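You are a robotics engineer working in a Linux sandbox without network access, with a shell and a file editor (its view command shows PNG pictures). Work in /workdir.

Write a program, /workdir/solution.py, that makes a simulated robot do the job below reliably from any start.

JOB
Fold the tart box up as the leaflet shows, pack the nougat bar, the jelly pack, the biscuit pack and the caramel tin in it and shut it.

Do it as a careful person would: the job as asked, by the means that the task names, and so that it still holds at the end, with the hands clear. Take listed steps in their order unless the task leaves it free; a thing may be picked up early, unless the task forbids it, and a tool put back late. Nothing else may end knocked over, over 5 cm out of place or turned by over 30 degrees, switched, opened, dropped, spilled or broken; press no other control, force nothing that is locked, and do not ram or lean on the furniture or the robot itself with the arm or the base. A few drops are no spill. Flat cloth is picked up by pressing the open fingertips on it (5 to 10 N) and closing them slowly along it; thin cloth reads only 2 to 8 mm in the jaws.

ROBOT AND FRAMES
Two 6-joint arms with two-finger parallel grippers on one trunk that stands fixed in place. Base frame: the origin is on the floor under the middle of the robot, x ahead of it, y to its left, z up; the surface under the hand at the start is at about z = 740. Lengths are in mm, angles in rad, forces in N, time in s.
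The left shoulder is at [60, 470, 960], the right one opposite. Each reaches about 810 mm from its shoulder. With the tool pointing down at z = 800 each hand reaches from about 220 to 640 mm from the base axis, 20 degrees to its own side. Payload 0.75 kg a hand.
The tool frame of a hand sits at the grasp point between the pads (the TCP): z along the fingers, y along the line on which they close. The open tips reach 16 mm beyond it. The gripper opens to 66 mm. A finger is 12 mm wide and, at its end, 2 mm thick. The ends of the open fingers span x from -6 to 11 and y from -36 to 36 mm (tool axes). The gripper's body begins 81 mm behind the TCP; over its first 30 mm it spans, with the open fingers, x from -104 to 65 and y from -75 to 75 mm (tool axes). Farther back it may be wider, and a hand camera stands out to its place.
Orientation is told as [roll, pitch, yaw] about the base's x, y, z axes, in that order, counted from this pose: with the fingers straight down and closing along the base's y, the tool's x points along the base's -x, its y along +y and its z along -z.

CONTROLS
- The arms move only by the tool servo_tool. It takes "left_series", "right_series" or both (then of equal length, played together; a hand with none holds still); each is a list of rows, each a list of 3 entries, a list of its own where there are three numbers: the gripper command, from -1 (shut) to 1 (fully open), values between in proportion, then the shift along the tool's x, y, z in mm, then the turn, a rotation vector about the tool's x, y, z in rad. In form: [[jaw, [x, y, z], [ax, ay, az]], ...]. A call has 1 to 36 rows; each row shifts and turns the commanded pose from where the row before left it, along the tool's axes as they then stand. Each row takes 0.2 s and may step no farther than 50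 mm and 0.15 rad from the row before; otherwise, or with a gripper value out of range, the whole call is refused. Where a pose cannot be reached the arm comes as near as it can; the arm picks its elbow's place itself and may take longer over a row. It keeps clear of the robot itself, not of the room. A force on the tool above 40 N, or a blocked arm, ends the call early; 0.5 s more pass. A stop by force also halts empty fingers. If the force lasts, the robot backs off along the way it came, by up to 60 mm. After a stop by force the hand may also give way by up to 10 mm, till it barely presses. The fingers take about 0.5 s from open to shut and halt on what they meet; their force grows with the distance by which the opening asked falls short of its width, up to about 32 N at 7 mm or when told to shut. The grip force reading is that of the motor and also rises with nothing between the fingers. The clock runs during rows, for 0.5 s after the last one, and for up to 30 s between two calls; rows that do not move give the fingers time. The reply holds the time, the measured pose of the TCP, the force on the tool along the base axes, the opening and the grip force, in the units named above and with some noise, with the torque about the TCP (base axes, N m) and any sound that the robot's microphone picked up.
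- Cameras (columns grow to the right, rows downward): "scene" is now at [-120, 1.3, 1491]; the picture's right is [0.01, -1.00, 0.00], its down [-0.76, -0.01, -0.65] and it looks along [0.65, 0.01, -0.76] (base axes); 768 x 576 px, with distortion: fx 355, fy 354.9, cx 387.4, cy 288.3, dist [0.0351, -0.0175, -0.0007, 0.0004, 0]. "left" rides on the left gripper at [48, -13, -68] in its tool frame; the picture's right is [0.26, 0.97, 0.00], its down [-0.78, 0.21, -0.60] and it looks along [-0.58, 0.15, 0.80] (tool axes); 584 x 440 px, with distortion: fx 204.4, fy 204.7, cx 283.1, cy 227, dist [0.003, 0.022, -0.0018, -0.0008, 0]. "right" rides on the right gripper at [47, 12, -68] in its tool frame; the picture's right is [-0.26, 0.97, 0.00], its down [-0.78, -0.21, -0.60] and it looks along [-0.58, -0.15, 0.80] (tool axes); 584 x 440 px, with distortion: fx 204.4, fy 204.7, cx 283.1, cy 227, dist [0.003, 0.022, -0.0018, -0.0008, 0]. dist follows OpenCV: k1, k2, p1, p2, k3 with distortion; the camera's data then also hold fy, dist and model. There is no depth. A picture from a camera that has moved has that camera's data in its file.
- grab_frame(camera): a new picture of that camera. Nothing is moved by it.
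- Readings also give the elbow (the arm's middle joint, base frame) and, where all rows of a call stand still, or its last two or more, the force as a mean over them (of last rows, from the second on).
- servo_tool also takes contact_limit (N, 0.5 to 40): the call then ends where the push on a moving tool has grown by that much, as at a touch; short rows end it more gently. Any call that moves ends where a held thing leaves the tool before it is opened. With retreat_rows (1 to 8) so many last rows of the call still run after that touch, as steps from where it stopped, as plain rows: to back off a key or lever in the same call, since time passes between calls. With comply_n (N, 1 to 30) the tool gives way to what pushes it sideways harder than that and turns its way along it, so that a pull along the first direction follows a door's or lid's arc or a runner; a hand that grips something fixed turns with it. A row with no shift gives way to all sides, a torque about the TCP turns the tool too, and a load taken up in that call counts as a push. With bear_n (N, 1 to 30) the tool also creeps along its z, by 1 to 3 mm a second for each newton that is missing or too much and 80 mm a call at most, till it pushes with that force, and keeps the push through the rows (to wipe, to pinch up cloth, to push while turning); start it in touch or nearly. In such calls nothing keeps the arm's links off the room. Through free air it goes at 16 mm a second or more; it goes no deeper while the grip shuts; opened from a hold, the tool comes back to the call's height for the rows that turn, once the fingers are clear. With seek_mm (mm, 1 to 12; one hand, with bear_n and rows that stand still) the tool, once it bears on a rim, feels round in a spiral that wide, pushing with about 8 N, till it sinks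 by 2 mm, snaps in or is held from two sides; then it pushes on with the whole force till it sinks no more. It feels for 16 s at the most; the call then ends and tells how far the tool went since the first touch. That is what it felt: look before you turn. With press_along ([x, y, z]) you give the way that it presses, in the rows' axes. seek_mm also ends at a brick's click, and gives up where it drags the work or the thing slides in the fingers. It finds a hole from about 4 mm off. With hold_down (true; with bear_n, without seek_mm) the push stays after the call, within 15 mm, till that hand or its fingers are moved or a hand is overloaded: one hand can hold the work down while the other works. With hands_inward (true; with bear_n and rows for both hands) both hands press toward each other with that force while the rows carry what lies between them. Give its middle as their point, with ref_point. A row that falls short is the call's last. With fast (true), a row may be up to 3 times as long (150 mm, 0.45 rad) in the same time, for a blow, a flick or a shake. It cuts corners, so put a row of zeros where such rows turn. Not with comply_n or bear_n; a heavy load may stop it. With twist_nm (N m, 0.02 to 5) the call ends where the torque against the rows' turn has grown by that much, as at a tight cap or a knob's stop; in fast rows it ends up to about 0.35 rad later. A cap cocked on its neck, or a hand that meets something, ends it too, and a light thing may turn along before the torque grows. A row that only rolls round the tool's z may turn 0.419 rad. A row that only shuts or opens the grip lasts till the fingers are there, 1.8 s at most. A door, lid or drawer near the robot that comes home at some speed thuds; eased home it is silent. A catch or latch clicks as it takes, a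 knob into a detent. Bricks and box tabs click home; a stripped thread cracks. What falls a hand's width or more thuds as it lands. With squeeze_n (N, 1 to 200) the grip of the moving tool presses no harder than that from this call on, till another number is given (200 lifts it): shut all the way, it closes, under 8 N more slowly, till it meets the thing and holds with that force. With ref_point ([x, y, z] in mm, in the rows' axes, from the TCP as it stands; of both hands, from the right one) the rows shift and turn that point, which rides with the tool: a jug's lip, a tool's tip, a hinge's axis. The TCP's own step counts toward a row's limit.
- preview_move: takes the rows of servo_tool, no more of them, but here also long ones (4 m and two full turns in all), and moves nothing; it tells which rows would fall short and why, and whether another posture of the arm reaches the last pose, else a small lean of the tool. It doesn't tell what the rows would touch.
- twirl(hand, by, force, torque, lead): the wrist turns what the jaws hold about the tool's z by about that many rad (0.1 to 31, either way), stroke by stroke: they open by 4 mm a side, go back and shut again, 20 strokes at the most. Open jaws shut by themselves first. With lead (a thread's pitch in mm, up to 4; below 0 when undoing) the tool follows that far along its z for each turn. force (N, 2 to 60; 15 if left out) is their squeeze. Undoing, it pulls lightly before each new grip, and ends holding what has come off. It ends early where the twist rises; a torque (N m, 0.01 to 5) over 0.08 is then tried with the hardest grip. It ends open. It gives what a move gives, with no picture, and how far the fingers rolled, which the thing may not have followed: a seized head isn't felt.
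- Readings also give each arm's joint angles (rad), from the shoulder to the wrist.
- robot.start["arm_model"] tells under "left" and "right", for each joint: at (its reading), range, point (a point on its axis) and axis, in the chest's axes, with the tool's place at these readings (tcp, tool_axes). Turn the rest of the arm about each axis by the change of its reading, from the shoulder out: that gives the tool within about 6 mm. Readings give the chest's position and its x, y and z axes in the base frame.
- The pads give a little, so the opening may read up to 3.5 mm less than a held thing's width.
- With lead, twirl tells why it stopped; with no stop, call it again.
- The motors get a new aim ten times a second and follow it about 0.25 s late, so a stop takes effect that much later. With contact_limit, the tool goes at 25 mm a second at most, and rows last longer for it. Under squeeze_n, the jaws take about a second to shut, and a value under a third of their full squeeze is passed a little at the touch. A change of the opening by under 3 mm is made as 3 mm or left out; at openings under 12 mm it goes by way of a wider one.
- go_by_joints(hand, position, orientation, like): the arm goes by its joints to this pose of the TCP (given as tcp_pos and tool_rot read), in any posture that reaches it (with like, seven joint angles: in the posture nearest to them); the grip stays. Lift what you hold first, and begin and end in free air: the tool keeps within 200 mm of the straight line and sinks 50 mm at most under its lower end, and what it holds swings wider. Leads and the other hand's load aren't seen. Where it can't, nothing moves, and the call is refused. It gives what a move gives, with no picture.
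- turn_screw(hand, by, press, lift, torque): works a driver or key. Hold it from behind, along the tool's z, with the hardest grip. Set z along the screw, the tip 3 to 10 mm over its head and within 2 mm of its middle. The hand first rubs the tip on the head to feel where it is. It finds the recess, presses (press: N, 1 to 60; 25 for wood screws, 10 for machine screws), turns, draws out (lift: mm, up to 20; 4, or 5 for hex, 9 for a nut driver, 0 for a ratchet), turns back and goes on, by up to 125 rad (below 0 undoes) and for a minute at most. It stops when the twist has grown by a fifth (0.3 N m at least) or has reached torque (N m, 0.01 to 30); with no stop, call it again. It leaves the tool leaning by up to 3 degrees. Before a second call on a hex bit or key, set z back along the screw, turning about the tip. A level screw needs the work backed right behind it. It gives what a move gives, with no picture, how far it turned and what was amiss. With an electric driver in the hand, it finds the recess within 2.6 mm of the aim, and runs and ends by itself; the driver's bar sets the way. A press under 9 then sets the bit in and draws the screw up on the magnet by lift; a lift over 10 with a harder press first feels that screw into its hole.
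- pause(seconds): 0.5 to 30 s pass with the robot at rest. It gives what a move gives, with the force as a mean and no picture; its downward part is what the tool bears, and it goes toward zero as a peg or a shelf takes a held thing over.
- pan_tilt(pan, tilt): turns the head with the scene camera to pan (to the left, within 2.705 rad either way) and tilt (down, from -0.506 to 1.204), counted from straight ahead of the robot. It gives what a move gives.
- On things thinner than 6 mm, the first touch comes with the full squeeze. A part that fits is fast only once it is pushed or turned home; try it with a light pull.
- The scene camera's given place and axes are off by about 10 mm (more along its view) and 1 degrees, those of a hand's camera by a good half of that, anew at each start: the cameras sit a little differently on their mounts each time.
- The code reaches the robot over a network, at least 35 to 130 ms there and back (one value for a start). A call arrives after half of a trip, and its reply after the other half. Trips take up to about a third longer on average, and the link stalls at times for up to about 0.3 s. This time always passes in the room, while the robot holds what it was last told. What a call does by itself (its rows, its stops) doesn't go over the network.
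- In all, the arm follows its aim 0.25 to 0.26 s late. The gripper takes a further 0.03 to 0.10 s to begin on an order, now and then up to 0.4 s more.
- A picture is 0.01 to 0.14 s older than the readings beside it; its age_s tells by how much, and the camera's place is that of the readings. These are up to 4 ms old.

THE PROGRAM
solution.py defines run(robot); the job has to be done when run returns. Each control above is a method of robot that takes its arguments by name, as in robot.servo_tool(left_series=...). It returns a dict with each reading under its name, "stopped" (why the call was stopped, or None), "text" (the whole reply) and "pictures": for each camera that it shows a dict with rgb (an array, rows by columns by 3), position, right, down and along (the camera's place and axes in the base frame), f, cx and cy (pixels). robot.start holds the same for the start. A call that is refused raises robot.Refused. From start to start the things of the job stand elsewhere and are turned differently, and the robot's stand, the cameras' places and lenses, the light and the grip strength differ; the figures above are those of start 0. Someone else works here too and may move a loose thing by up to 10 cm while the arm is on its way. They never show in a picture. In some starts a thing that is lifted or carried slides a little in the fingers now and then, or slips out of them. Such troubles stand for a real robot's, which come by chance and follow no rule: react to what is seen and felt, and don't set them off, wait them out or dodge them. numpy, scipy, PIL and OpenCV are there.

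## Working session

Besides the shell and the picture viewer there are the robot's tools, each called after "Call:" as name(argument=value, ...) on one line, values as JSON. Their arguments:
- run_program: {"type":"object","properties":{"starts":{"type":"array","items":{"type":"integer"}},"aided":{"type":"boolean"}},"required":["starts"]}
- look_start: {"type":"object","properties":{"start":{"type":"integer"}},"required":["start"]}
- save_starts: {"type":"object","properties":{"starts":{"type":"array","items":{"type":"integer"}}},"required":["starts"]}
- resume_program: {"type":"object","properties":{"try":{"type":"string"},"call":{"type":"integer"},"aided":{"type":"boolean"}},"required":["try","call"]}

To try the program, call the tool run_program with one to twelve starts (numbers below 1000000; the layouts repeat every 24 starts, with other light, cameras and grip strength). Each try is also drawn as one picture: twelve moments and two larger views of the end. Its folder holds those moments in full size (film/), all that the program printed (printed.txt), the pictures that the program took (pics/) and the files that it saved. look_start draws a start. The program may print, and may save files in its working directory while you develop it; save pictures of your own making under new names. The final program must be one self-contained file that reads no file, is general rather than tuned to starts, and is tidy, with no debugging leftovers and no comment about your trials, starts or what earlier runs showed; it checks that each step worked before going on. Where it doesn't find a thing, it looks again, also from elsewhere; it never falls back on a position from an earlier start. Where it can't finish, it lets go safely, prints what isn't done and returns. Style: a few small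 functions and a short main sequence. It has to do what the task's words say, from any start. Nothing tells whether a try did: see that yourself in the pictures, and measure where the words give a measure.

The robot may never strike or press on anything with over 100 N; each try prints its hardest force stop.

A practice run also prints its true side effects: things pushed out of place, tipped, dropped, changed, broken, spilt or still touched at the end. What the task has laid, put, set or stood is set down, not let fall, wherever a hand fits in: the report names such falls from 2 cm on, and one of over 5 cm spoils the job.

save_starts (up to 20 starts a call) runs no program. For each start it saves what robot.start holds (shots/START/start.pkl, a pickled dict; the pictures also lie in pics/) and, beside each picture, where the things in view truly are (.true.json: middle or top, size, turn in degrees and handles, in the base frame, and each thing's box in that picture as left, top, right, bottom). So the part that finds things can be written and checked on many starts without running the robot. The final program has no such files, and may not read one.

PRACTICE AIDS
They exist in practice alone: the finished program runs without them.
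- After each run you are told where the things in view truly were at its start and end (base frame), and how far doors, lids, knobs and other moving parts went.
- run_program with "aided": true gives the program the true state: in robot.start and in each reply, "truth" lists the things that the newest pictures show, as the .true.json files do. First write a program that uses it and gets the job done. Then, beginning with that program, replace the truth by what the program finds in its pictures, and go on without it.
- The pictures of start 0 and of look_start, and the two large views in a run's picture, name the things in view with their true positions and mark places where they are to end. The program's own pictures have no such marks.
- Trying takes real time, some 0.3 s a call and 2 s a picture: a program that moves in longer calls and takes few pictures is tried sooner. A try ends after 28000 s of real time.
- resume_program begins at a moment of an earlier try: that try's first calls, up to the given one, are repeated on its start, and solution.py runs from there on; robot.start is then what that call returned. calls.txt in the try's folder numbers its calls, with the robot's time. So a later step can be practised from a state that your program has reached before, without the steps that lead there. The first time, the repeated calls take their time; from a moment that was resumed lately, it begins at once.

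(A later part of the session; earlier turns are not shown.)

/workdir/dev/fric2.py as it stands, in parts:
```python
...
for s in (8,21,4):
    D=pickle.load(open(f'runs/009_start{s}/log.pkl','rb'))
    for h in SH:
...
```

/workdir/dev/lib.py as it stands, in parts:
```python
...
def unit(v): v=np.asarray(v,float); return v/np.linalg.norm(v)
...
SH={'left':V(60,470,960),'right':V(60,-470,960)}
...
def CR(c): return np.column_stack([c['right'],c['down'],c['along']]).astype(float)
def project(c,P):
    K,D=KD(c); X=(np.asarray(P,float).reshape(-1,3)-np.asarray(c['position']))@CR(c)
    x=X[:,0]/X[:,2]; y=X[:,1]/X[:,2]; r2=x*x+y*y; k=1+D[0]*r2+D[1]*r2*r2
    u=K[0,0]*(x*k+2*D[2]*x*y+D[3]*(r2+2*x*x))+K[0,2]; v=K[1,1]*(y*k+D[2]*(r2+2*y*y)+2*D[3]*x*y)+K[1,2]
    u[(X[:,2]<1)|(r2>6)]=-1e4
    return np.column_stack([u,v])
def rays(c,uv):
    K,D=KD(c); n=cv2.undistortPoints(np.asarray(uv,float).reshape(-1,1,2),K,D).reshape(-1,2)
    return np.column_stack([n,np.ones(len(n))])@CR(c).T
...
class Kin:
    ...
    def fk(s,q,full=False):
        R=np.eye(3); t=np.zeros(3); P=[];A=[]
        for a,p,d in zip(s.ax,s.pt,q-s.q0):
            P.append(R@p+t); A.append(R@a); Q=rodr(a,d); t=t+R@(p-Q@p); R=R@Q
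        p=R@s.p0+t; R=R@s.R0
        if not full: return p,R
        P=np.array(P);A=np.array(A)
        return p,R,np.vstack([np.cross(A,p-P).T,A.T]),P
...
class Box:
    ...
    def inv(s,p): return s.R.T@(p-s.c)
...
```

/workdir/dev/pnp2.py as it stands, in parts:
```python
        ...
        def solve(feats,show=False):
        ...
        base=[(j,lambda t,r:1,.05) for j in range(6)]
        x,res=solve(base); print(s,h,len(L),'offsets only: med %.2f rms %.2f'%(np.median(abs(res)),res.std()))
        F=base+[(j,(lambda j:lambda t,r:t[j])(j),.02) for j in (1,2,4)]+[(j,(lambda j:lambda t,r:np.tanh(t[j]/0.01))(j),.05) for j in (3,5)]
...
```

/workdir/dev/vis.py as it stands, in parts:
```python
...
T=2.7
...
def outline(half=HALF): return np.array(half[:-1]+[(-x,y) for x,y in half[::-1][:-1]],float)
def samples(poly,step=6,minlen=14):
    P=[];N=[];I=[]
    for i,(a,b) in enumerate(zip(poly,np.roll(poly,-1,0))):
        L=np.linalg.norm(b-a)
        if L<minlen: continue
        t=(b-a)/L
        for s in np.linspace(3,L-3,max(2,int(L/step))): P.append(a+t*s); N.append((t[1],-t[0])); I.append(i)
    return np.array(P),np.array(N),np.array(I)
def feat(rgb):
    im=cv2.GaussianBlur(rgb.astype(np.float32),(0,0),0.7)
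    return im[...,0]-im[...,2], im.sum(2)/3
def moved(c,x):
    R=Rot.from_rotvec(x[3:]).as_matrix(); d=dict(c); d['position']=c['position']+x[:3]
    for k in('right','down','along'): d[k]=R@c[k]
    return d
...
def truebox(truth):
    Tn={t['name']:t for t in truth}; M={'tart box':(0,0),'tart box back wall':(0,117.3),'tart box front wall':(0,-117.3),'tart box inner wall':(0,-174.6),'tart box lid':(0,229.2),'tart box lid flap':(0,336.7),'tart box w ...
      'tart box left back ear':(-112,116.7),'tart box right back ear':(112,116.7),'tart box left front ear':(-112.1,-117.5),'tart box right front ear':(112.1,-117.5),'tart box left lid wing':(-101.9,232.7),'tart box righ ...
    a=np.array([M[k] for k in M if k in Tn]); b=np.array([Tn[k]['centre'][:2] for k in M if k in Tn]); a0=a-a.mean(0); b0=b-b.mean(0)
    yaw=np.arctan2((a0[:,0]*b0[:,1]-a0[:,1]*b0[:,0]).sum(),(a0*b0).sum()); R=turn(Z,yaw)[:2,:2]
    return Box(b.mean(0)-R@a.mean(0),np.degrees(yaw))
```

View /workdir/view/a.png

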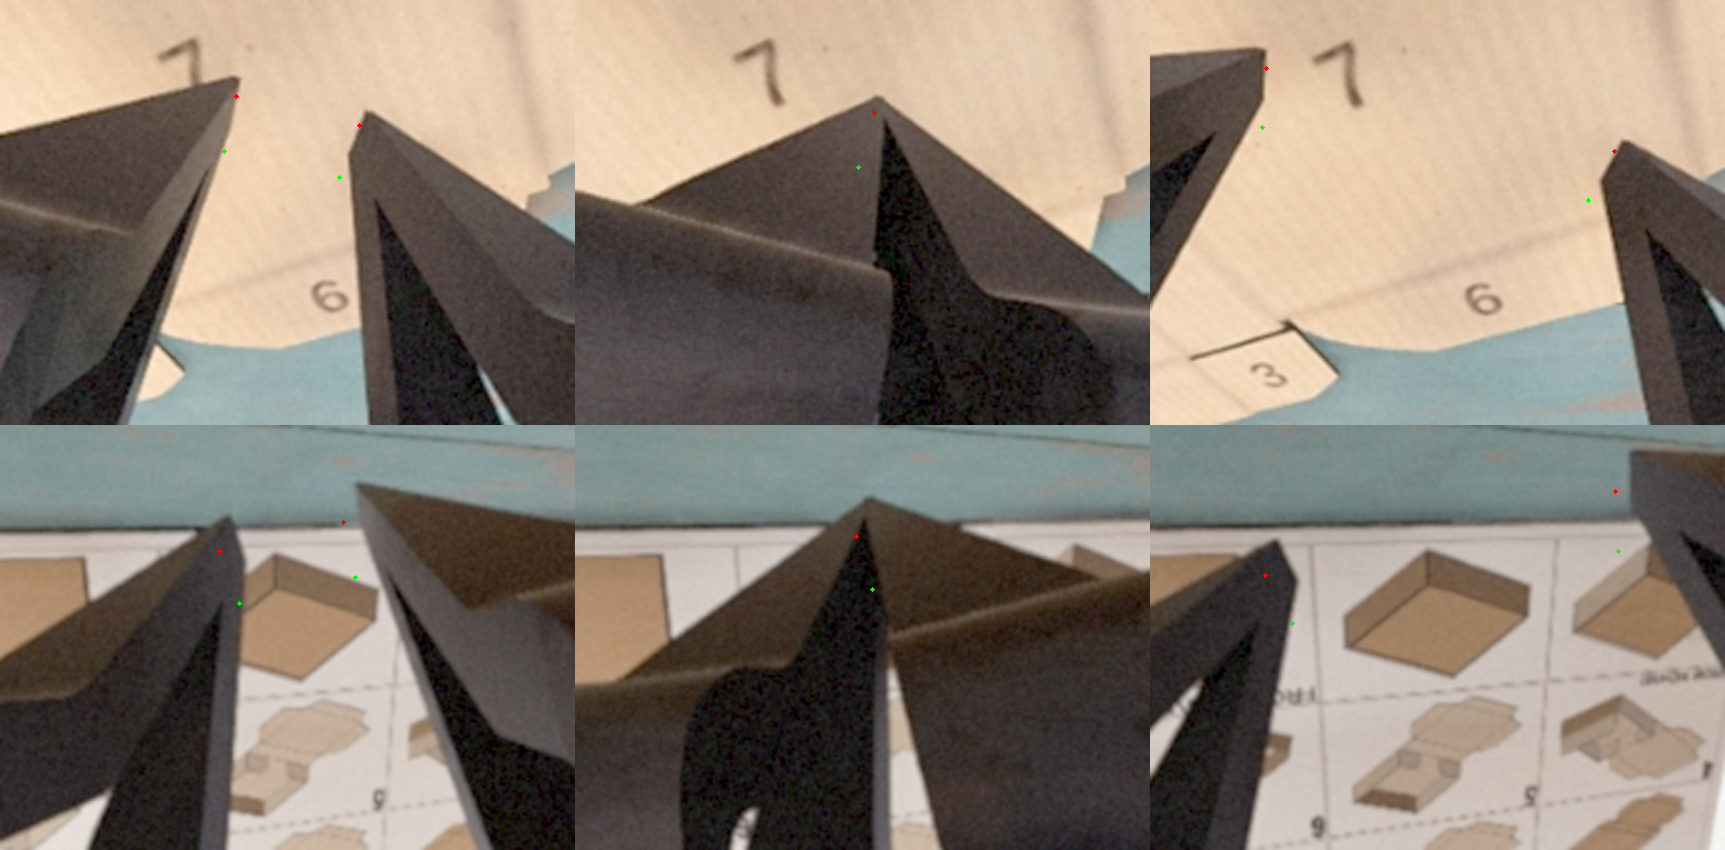

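```bash
cd /workdir; cat > dev/bundle.py <<'E'
from vis import *
from scipy.optimize import least_squares
def mountof(c,pose):
    p,R=pose; return R.T@(c['position']-p),R.T@CR(c)
def camat(c,p,R): d=dict(c); d['position']=p; d['right'],d['down'],d['along']=R.T; return d
def edges(f,cc,Pw,Tw,Nw,rg,hi=25,lo=-8):
    u=project(cc,Pw); t=project(cc,Pw+Tw)-u; n=np.c_[t[:,1],-t[:,0]]; n/=np.linalg.norm(n,axis=1)[:,None]+1e-9
    n*=np.sign(((project(cc,Pw+Nw)-u)*n).sum(1))[:,None]
    s=np.arange(-rg-3,rg+3.01,0.5); S=u[:,None]+s[None,:,None]*n[:,None]
    F=map_coordinates(f,[S[...,1],S[...,0]],order=1,cval=np.nan)
    gr=F[:,4:-8]-F[:,8:-4]; sc=np.where((F[:,:-12]>hi)&(F[:,12:]<lo),gr,-1); sc[np.isnan(sc)]=-1; j=sc.argmax(1); good=sc.max(1)>15
    ii=np.arange(len(j)); jm=np.clip(j,1,gr.shape[1]-2); y0,y1,y2=gr[ii,jm-1],gr[ii,jm],gr[ii,jm+1]
    off=s[6:-6][jm]+np.clip(np.nan_to_num(0.25*(y0-y2)/(y0-2*y1+y2-1e-9)),-.25,.25)
    return good,(u+off[:,None]*n)[good],n[good]
def fitarm(k,L,B,poly,zface=0.5,x=None,ranges=(40,25,12,6,3,3),seg=None):
    P,N,I=samples(poly); Nw=np.c_[N,0*N[:,0]]@B.R.T; P0=B.c+np.c_[P,0*P[:,0]]@B.R.T
    if seg is not None: P0=P0+Nw*seg[I][:,None]
    m=[mountof(l['pic'],l['pose']) for l in L]; mp=np.mean([a for a,b in m],0); mR=Rot.from_matrix([b for a,b in m]).mean().as_matrix()
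    def cam(l,x):
        p,R=k.fk(l['qb']+x[:6]); p0,R0_=k.fk(l['qb']); p=p+l['pose'][0]-p0
        return camat(l['pic'],p+R@(mp+x[6:9]),R@Rot.from_rotvec(x[9:12]).as_matrix()@mR)
    sd=np.r_[.02,.02,.02,.05,.05,.05,4,4,4,.008,.008,.008]; x=np.zeros(12) if x is None else x
    fs=[feat(l['pic']['rgb'])[0] for l in L]
    for rg in ranges:
        M=[]
        for l,f in zip(L,fs):
            cc=cam(l,x); Pw=P0.copy(); face=((cc['position']-Pw)*Nw).sum(1)>0; Pw[:,2]+=np.where(face,T*zface,T)
            good,t,n=edges(f,cc,Pw,np.cross(Z,Nw),Nw,rg); M.append((l,Pw[good],t,n,I[good],Nw[good],face[good]))
        fun=lambda x: np.concatenate([((project(cam(l,x),Pw)-t)*n).sum(1) for l,Pw,t,n,*_ in M])
        w=1
        for it in range(3):
            r=fun(x); J=np.column_stack([(fun(x+np.eye(12)[i]*sd[i]*1e-3)-r)/1e-3 for i in range(12)])
            w=1/(1+(r/max(0.7,rg/5))**2)/9
            x=x-sd*np.linalg.solve((J.T*w)@J+np.eye(12),(J.T*w)@r+x/sd)
    back=[]
    for l,Pw,t,n,I_,Nn,face in M:
        if len(t)==0: continue
        cc=cam(l,x); d=rays(cc,t); Q=cc['position']+d*((Pw[:,2]-cc['position'][2])/d[:,2])[:,None]
        v=cc['position']-Pw; back.append(np.c_[I_,((Q-Pw)*Nn).sum(1),face,(v*Nn).sum(1)/v[:,2],np.linalg.norm(v,axis=1)])
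    per=[np.median(np.abs(((project(cam(l,x),Pw)-t)*n).sum(1))) if len(t) else 0 for l,Pw,t,n,*_ in M]
    return x,fun(x),np.vstack(back),np.sqrt(np.diag(np.linalg.inv((J.T*w)@J+np.eye(12))))*sd,(mp,mR),per
if __name__=='__main__':
    poly=outline(); seg=np.zeros(len(poly)); X={}
    for it in range(2):
        allb=[]
        for s in (8,21,4):
            D=pickle.load(open(f'runs/009_start{s}/log.pkl','rb')); B=truebox(D['start']['truth'])
            for h in SH:
                k=Kin(D['start'],h); L=[l for l in D['log'] if l['h']==h and 'pic' in l and 'qb' in l]
                x,r,b,sd,m,per=fitarm(k,L,B,poly,x=X.get((s,h),(None,))[0],seg=seg,**(dict(ranges=(4,3)) if it else {})); X[s,h]=(x,m); allb.append(b)
                print(s,h,len(r),'med %.2f'%np.median(abs(r)),'off',np.degrees(x[:6]),'mount',x[6:9],np.degrees(x[9:]),'sd',sd[6:9],np.array(per))
        b=np.vstack(allb); b=b[b[:,4]<330]; n=len(poly)
        for i in range(n//2+1):
            m=(b[:,0]==i)|(b[:,0]==n-1-i)
            if m.sum()>5:
                d=np.median(b[m,1]); seg[i]+=d
                if i!=n-1-i: seg[n-1-i]+=d
                if it: print(poly[i],poly[i+1],m.sum(),'%.2f'%seg[i],end='; ')
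        for lo,hi in ((-3,-1),(-1,-.4),(-.4,0),(0,.4),(.4,1),(1,3)):
            m=(b[:,3]>lo)&(b[:,3]<hi); print(lo,hi,m.sum(),'%.2f'%np.median(b[m,1]),end=' | ')
        print()
    pickle.dump(X,open('dev/calib.pkl','wb'))
E
time python3 dev/bundle.py
```

```text
8 left 1548 med 0.53 off [ 0.2 -1.   1.4  1.6 -3.8 -0.6] mount [ 3.3 -2.2 -3.8] [-0.2  0.1  0. ] sd [0.5 0.8 0.8] [0.6 0.3 0.4 2.5 0.4 1.4 0.9 1.7 0.3 1.5 0.6 0.3 0.1 0.4 0.9 0.6]
8 right 1124 med 0.39 off [ 0.6 -0.2 -0.  -1.1 -0.2 -2.4] mount [1.8 7.  7.8] [ 0.3  0.1 -0.1] sd [0.6 0.6 0.4] [0.5 0.2 0.2 0.6 0.4 0.4 0.4 0.2 0.3 0.8 0.3 0.5 0.4 1.  0.3 0.9]
21 left 1880 med 0.33 off [-0.1 -0.  -0.2  0.3  0.5 -1.1] mount [-4.2 -3.5  1.2] [0.1 0.2 0.1] sd [0.4 0.6 0.7] [0.5 0.2 0.3 1.7 0.6 0.2 1.2 0.3 0.3 0.5 1.  0.1 0.4 0.4 0.3 0.3]
21 right 1745 med 0.39 off [ 0.2  0.4 -0.2 -1.4  0.2  2.1] mount [ 4.6  2.7 -0.5] [ 0.1 -0.5  0. ] sd [0.4 0.6 0.4] [0.4 0.2 0.2 0.5 0.3 0.7 0.7 0.3 0.3 1.  0.5 0.3 0.3 0.7 0.5 0.3]
4 left 1342 med 0.42 off [-1.   0.3 -0.5  2.   1.6  0.1] mount [-1.3  1.3 -1.5] [ 0.4  0.1 -0. ] sd [0.5 0.6 0.6] [0.3 0.5 0.3 0.4 0.4 0.5 0.2 0.4 0.4 0.5 0.6 0.3 0.3 0.5 0.  0.8]
4 right 1334 med 0.41 off [ 0.9  0.3  0.1 -3.7 -0.7  1.4] mount [-1.8 -1.6 -4.5] [ 0.5 -0.1  0. ] sd [0.5 0.6 0.5] [0.3 0.3 0.8 2.8 0.8 0.4 0.8 0.6 2.5 0.6 0.8 0.3 0.2 0.3 0.3 0.4]
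-3 -1 1935 -0.06 | -1 -0.4 1445 -0.04 | -0.4 0 756 -0.06 | 0 0.4 459 -0.06 | 0.4 1 347 0.00 | 1 3 31 0.20 | 
8 left 1548 med 0.51 off [ 0.2 -1.   1.5  1.6 -3.8 -0.7] mount [ 3.5 -1.6 -3.8] [-0.1  0.2  0. ] sd [0.6 0.8 0.8] [0.7 0.3 0.4 2.1 0.5 1.5 0.7 1.8 0.3 1.5 0.6 0.3 0.2 0.3 1.2 0.4]
8 right 1142 med 0.34 off [ 0.6 -0.2  0.  -1.  -0.2 -2.5] mount [1.5 6.7 7.6] [ 0.3  0.1 -0.1] sd [0.5 0.6 0.4] [0.3 0.3 0.2 0.5 0.6 0.4 0.2 0.2 0.2 0.7 0.3 0.2 0.4 0.7 0.2 1. ]
21 left 1894 med 0.31 off [-0.1 -0.  -0.2  0.3  0.5 -1.1] mount [-4.1 -3.4  1.4] [0.1 0.2 0.1] sd [0.3 0.5 0.7] [0.4 0.2 0.3 1.7 0.6 0.2 0.8 0.3 0.4 0.4 0.8 0.1 0.4 0.3 0.3 0.2]
21 right 1751 med 0.35 off [ 0.2  0.4 -0.2 -1.5  0.2  2.1] mount [ 4.5  2.7 -0.8] [ 0.1 -0.4  0. ] sd [0.4 0.6 0.4] [0.4 0.1 0.3 0.5 0.2 0.7 0.6 0.4 0.2 0.9 0.4 0.2 0.2 0.6 0.4 0.3]
4 left 1348 med 0.36 off [-1.   0.2 -0.4  2.   1.5  0.1] mount [-1.3  1.3 -1.2] [ 0.4  0.  -0. ] sd [0.4 0.6 0.6] [0.4 0.4 0.2 0.3 0.3 0.4 0.2 0.4 0.3 0.5 0.6 0.3 0.2 0.5 0.  0.8]
4 right 1349 med 0.39 off [ 0.9  0.4  0.  -3.7 -0.6  1.4] mount [-2.  -1.8 -4.6] [ 0.6 -0.1  0.1] sd [0.5 0.6 0.5] [0.3 0.3 0.8 2.8 0.9 0.3 0.5 1.  2.5 0.6 0.8 0.3 0.2 0.2 0.2 0.4]
[   0.  -199.7] [  27.  -199.7] 113 -0.04; [  27.  -202.7] [  60.  -202.7] 134 -0.42; [  60.  -199.7] [  82.  -199.7] 78 0.22; [  82.  -199.7] [  82.  -149.5] 263 0.81; [  86.5 -147. ] [ 125. -147.] 223 2.17; [ 125. -147.] [ 136.5 -130. ] 98 0.72; [ 136.5 -130. ] [136.5 -88.2] 277 -0.40; [138.  -88.2] [138.   88.2] 1914 -0.08; [136.5  88.2] [136.5 128. ] 363 -0.43; [136.5 128. ] [125. 146.] 170 -0.08; [125. 146.] [ 86.5 146. ] 252 0.55; [ 82. 146.] [100. 152.] 41 -2.54; [100. 152.] [115. 170.] 156 -2.93; [115. 170.] [125. 195.] 180 -1.38; [125. 195.] [125. 293.] 457 0.30; [125. 293.] [ 82. 308.] 108 0.46;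 [ 78.  315.8] [ 66.  357.6] 87 -0.46; [ 66.  357.6] [  0.  357.6] 142 1.01; [  0.  357.6] [-66.  357.6] 142 1.02; -3 -1 1930 -0.06 | -1 -0.4 1450 0.03 | -0.4 0 788 -0.05 | 0 0.4 476 -0.00 | 0.4 1 351 0.01 | 1 3 30 0.30 | 
real	0m10.131s
user	0m9.883s
sys	0m0.248s
```

```bash
cd /workdir; cat > dev/fing2.py <<'E'
from bundle import *
X=pickle.load(open('dev/calib.pkl','rb'))
views=[]
for s in (8,21,4):
    D=pickle.load(open(f'runs/009_start{s}/log.pkl','rb'))
    for h in SH:
        x,(mp,mR)=X[s,h]; L=[l for l in D['log'] if l['h']==h and 'pic' in l]
        op=[l['pic']['rgb'].astype(np.float32).mean(2) for l in L if 'qb' in l]
        c=camat(L[0]['pic'],mp+x[6:9],Rot.from_rotvec(x[9:]).as_matrix()@mR)
        w=[l for l in L if 'jaw' in l][-1]['jaw']
        views.append((s,h,c,w,np.percentile(op,80,axis=0)))
        for l in [l for l in L if 'jaw' in l][:2]: views.append((s,h,c,l['jaw'],l['pic']['rgb'].astype(np.float32).max(2)))
# finger: ridge R->A, tip A->B, far inner edge B->E   (y measured outward from the pad)
def model(a): 
    A=V(a[0],a[1],a[2]); Bq=V(a[3],0,a[4]); return A+V(a[5],a[6],-1)*22,A,V(a[0],0,a[2]),Bq,Bq+V(a[7],0,-1)*22
a=V(8,1,16,-2,16,0.25,0.4,-0.3); keys=sorted(X); dm=np.zeros((6,3))
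def pts(a,w,sg,c):
    Rr,A,A0,Bq,E=model(a); out=[]
    for k,(p,q,n,lo) in enumerate(((A,Rr,10,.1),(A0,Bq,5,.2),(Bq,E,10,.1))):
        for t in np.linspace(lo,1-lo,n): out.append(np.r_[(p+(q-p)*t+V(0,w/2,0))*V(1,sg,1),unit(q-p)*V(1,sg,1)*(1 if k else -1)])
    return np.array(out)
for rg in (10,6,3,2,2):
    M=[]
    for s,h,c,w,g in views:
        for sg in(-1,1):
            if w<30 and sg*c['position'][1]>0: continue
            cc=dict(c); cc['position']=c['position']+dm[keys.index((s,h))]
            Q=pts(a,w,sg,c); u=project(cc,Q[:,:3]); t=project(cc,Q[:,:3]+Q[:,3:])-u; n=np.c_[t[:,1],-t[:,0]]*sg; n/=np.linalg.norm(n,axis=1)[:,None]; n=-n
            ss=np.arange(-rg-1,rg+1.01,.25); S=u[:,None]+ss[None,:,None]*n[:,None]; F=map_coordinates(cv2.GaussianBlur(g,(0,0),0.6),[S[...,1],S[...,0]],order=1)
            gr=F[:,8:]-F[:,:-8]; j=gr.argmax(1); good=gr.max(1)>25
            M.append((keys.index((s,h)),c,w,sg,good,u+ss[4:-4][j][:,None]*n,n))
    def fun(v):
        out=[v[8:]/1.5]
        for i,c,w,sg,good,t,n in M:
            cc=dict(c); cc['position']=c['position']+v[8+3*i:11+3*i]
            out.append(((project(cc,pts(v[:8],w,sg,c)[:,:3])-t)*n).sum(1)[good])
        return np.concatenate(out)
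    r=least_squares(fun,np.r_[a,dm.ravel()],loss='cauchy',f_scale=max(.5,rg/4)); a=r.x[:8]; dm=r.x[8:].reshape(6,3)
    print(rg,len(r.fun),'%.2f'%np.median(abs(r.fun)),np.round(a,2).tolist())
print(keys); print(dm)
E
time python3 dev/fing2.py
```

```text
10 747 0.29 [9.01, 1.63, 14.97, -0.65, 14.97, 0.2, 0.45, -0.15]
6 761 0.27 [8.94, 1.8, 14.88, -0.8, 14.92, 0.2, 0.45, -0.16]
3 755 0.25 [8.76, 2.02, 14.68, -0.93, 14.74, 0.2, 0.44, -0.15]
2 755 0.25 [8.76, 1.89, 14.6, -0.99, 14.62, 0.2, 0.45, -0.15]
2 755 0.25 [8.74, 1.91, 14.58, -0.99, 14.59, 0.2, 0.45, -0.15]
[(4, 'left'), (4, 'right'), (8, 'left'), (8, 'right'), (21, 'left'), (21, 'right')]
[[ 0.6 -0.3  0.4]
 [ 0.3 -1.1 -0.1]
 [-1.3  4.2  0. ]
 [-0.7 -0.5 -2. ]
 [-0.2  0.6 -1.3]
 [ 0.3 -1.3  0.6]]
real	0m13.815s
user	0m17.155s
sys	0m0.208s
```

```bash
cd /workdir; ls; ls dev runs; cat solution.py; cat dev/lib.py
```

```text
dev
pics
runs
shots
solution.py
start0
view
dev:
__pycache__
blank.png
bundle.py
calib.pkl
fing.py
fing2.py
fric.py
fric2.py
geo.py
lib.py
mont.py
mot.py
pnp.pkl
pnp.py
pnp2.py
sheet.py
vis.py

runs:
002_start1
004_start0
005_start18
006_start18
007_start18
008_start18
009_start21
009_start4
009_start8
010_start21
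import sys; sys.path.insert(0,'/workdir/dev')
from mot import *
from vis import truebox
def run(robot):
    g=Rig2(robot); B=g.B=truebox(robot.start['truth']); L,Rr=g.left,g.right
    L.off=np.radians([-0.1,0.8,-0.7,0.4,0.4,-1.1]); Rr.off=np.radians([0.2,0.4,-0.5,-1.5,0.2,2.1])
    P=B.p(0,60,2.7); R=lean('right',P,0.7)
    Rr.go((P+Z*80,R,-1),(P+Z*12,R)); Rr.show(); Rr.settle(); Rr.show('settled'); Rr.go((P+Z*4,R),step=4); Rr.press(10)
    R=frame(B.d(-0.3,0.35,-0.88),B.d(1,0,0))
    if R[:,0]@Z>0: R=R@turn(Z,np.pi)
    y=-30
    L.go((B.p(150,y,100),R,-1),(B.p(150,y,12),R)); L.show(); L.settle(); L.show('settled'); L.go((B.p(150,y,3),R),step=4); L.press(3)
    z0=B.inv(L.goal[0])[2]
    g.pic('scene')
    for x,z in ((144,z0),(140,z0),(137,z0),(134,z0),(133,5),(131,12),(127,22),(120,32),(110,42),(98,46),(85,46),(72,42),(60,36),(50,28)):
        L.go((B.p(x,y,z),R),step=3); L.show(f'{x} {z}')
        if x in(131,85,50): g.pic('scene')
    L.go((B.p(70,y,50),R),(B.p(100,y,70),R),step=10); L.show('away')
    g.pic('scene')
    for i in range(3): g.take(robot.pause(seconds=5)); print(g.state())
import numpy as np, cv2, pickle
from scipy.spatial.transform import Rotation as Rot
np.set_printoptions(precision=1,suppress=True,linewidth=200)
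R0=np.diag([-1.,1,-1])
Z=np.array([0,0,1.])
def V(*a): return np.array(a,float)
def unit(v): v=np.asarray(v,float); return v/np.linalg.norm(v)
def rot(rpy): return Rot.from_euler('xyz',rpy).as_matrix()@R0
def rpy(R): return Rot.from_matrix(R@R0).as_euler('xyz')
def turn(axis,a): return Rot.from_rotvec(unit(axis)*a).as_matrix()
def frame(z,y):
    z=unit(z); y=np.asarray(y,float); y=unit(y-z*(y@z)); return np.column_stack([np.cross(y,z),y,z])
SH={'left':V(60,470,960),'right':V(60,-470,960)}
class Rig:
    def __init__(s,robot):
        s.robot=robot; s.last=robot.start; s.cmd={}; s.jaw={}; s.n=0; s.log=[]
        for h in('left','right'):
            s.cmd[h]=s.pose(h); s.jaw[h]=float(np.clip(s.last[h+'_grip_width']/33-1,-1,1))
    def pose(s,h): return V(*s.last[h+'_tcp_pos']),rot(s.last[h+'_tool_rot'])
    def rows(s,h,way,step=30,ang=0.12):
        p,R=s.cmd[h]; out=[]; jaw=s.jaw[h]
        for w in way:
            q,Q=np.asarray(w[0],float),w[1]
            if len(w)>2: jaw=w[2]
            rv=Rot.from_matrix(R.T@Q).as_rotvec()
            n=int(max(1,np.ceil(np.linalg.norm(q-p)/step-1e-6),np.ceil(np.linalg.norm(rv)/ang-1e-6)))
            d=(q-p)/n
            for i in range(n):
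                out.append([jaw,(R.T@d).tolist(),(rv/n).tolist()]); R=R@Rot.from_rotvec(rv/n).as_matrix()
            p,R=q,Q
        return out,(p,R),jaw
    def go(s,h,*way,step=30,ang=0.12,**kw):
        rows,end,jaw=s.rows(h,way,step,ang)
        for i in range(0,len(rows),36):
            r=s.robot.servo_tool(**{h+'_series':rows[i:i+36]},**kw); s.n+=1; s.last=r
            ex=[l for l in r['text'].split('\n') if not l.startswith(('time_s','left_','right_','chest','head pan')) and 'joints allow' not in l]
            if ex or r['stopped']: print('  !!',s.n,r['stopped'],ex)
            if r['stopped']: break
        s.cmd[h]=end; s.jaw[h]=jaw
        return r
    def show(s,h,tag=''):
        p,R=s.pose(h); q,Q=s.cmd[h]; r=s.last
        print(f'[{s.n}] {tag} {h} p',p,'p-cmd',p-q,'drot',np.degrees(Rot.from_matrix(R@Q.T).as_rotvec()),'F',V(*r[h+'_wrist_force']),'w',r[h+'_grip_width'],r[h+'_grasp_force'])
    def pic(s,cam):
        r=s.robot.grab_frame(camera=cam); s.n+=1
        s.truth={t['name']:t for t in r.get('truth',[])}
        return r['pictures'][cam]
    def angles(s,tag=''):
        t={t['name']:t for t in s.last.get('truth',[])}
        b=t.get('tart box')
        print(f'[{s.n}] {tag}',(b['centre'],b['yaw'],b['tilt']) if b else None,{k[9:]:v['now'] for k,v in t.items() if 'now' in v and abs(v['now'])>0.5})
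def lean(h,p,tilt,roll=0.):
    """tool leaning outward from its shoulder"""
    d=np.asarray(p,float)-SH[h]; d[2]=0; d=unit(d)
    R=frame(d*np.sin(tilt)-Z*np.cos(tilt),np.cross(Z,d))
    return R@turn(Z,roll)
def KD(c): return np.array([[c['f'],0,c['cx']],[0,c.get('fy',c['f']),c['cy']],[0,0,1]]),np.array(c['dist'],float)
def CR(c): return np.column_stack([c['right'],c['down'],c['along']]).astype(float)
def project(c,P):
    K,D=KD(c); X=(np.asarray(P,float).reshape(-1,3)-np.asarray(c['position']))@CR(c)
    x=X[:,0]/X[:,2]; y=X[:,1]/X[:,2]; r2=x*x+y*y; k=1+D[0]*r2+D[1]*r2*r2
    u=K[0,0]*(x*k+2*D[2]*x*y+D[3]*(r2+2*x*x))+K[0,2]; v=K[1,1]*(y*k+D[2]*(r2+2*y*y)+2*D[3]*x*y)+K[1,2]
    u[(X[:,2]<1)|(r2>6)]=-1e4
    return np.column_stack([u,v])
def rays(c,uv):
    K,D=KD(c); n=cv2.undistortPoints(np.asarray(uv,float).reshape(-1,1,2),K,D).reshape(-1,2)
    return np.column_stack([n,np.ones(len(n))])@CR(c).T
def onplane(c,uv,z):
    d=rays(c,uv); p=np.asarray(c['position'],float); return p+d*((z-p[2])/d[:,2])[:,None]
def ortho(c,x0,x1,y0,y1,z,s=1.):
    xs=np.arange(x1,x0,-s); ys=np.arange(y1,y0,-s); X,Y=np.meshgrid(xs,ys,indexing='ij')
    uv=project(c,np.stack([X,Y,np.full_like(X,z,dtype=float)],-1)).reshape(*X.shape,2).astype(np.float32)
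    return cv2.remap(c['rgb'],uv[...,0],uv[...,1],cv2.INTER_CUBIC)
def loadpic(path):
    import json
    c=json.load(open(path.replace('.png','.json'))); c={k:(np.array(v) if isinstance(v,list) else v) for k,v in c.items()}
    c['rgb']=cv2.imread(path)[...,::-1].copy(); return c
IDX=[0,1,3,4,5,6]
def rodr(a,t):
    K=np.array([[0,-a[2],a[1]],[a[2],0,-a[0]],[-a[1],a[0],0]]); return np.eye(3)+np.sin(t)*K+(1-np.cos(t))*K@K
class Kin:
    def __init__(s,start,h):
        m=start['arm_model'][h]; c=V(*start['chest position'])
        s.q0=np.array(m['at'])[IDX]; s.pt=np.array(m['point'])[IDX]+c; s.ax=np.array([unit(a) for a in np.array(m['axis'])[IDX]])
        s.lim=np.array(m['range'])[IDX]; s.p0=V(*m['tcp'])+c; s.R0=Rot.from_matrix(np.array(m['tool_axes']).T).as_matrix()
    def fk(s,q,full=False):
        R=np.eye(3); t=np.zeros(3); P=[];A=[]
        for a,p,d in zip(s.ax,s.pt,q-s.q0):
            P.append(R@p+t); A.append(R@a); Q=rodr(a,d); t=t+R@(p-Q@p); R=R@Q
        p=R@s.p0+t; R=R@s.R0
        if not full: return p,R
        P=np.array(P);A=np.array(A)
        return p,R,np.vstack([np.cross(A,p-P).T,A.T]),P
    def ik(s,p,R,q):
        q=np.array(q,float); W=V(1,1,1,200,200,200)
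        for i in range(60):
            a,A,J,_=s.fk(q,True); e=np.r_[p-a,Rot.from_matrix(R@A.T).as_rotvec()]*W
            if np.abs(e).max()<0.01: break
            J=J*W[:,None]; d=np.linalg.solve(J.T@J+4*np.eye(6),J.T@e); q=np.clip(q+d*min(1,0.3/np.abs(d).max()),*s.lim.T)
        return q,np.linalg.norm(e)
def joints(r,h): return np.array(r[h+'_joint angles'])[IDX]
class Box:
    def __init__(s,c,yaw): s.c=V(c[0],c[1],740); s.R=turn(Z,np.radians(yaw))
    def p(s,x,y,z): return s.c+s.R@V(x,y,z)
    def d(s,x,y,z): return s.R@V(x,y,z)
    def inv(s,p): return s.R.T@(p-s.c)
def tip(p,R,off=(0,0,16)): return (np.asarray(p,float)-R@V(*off),R)
```

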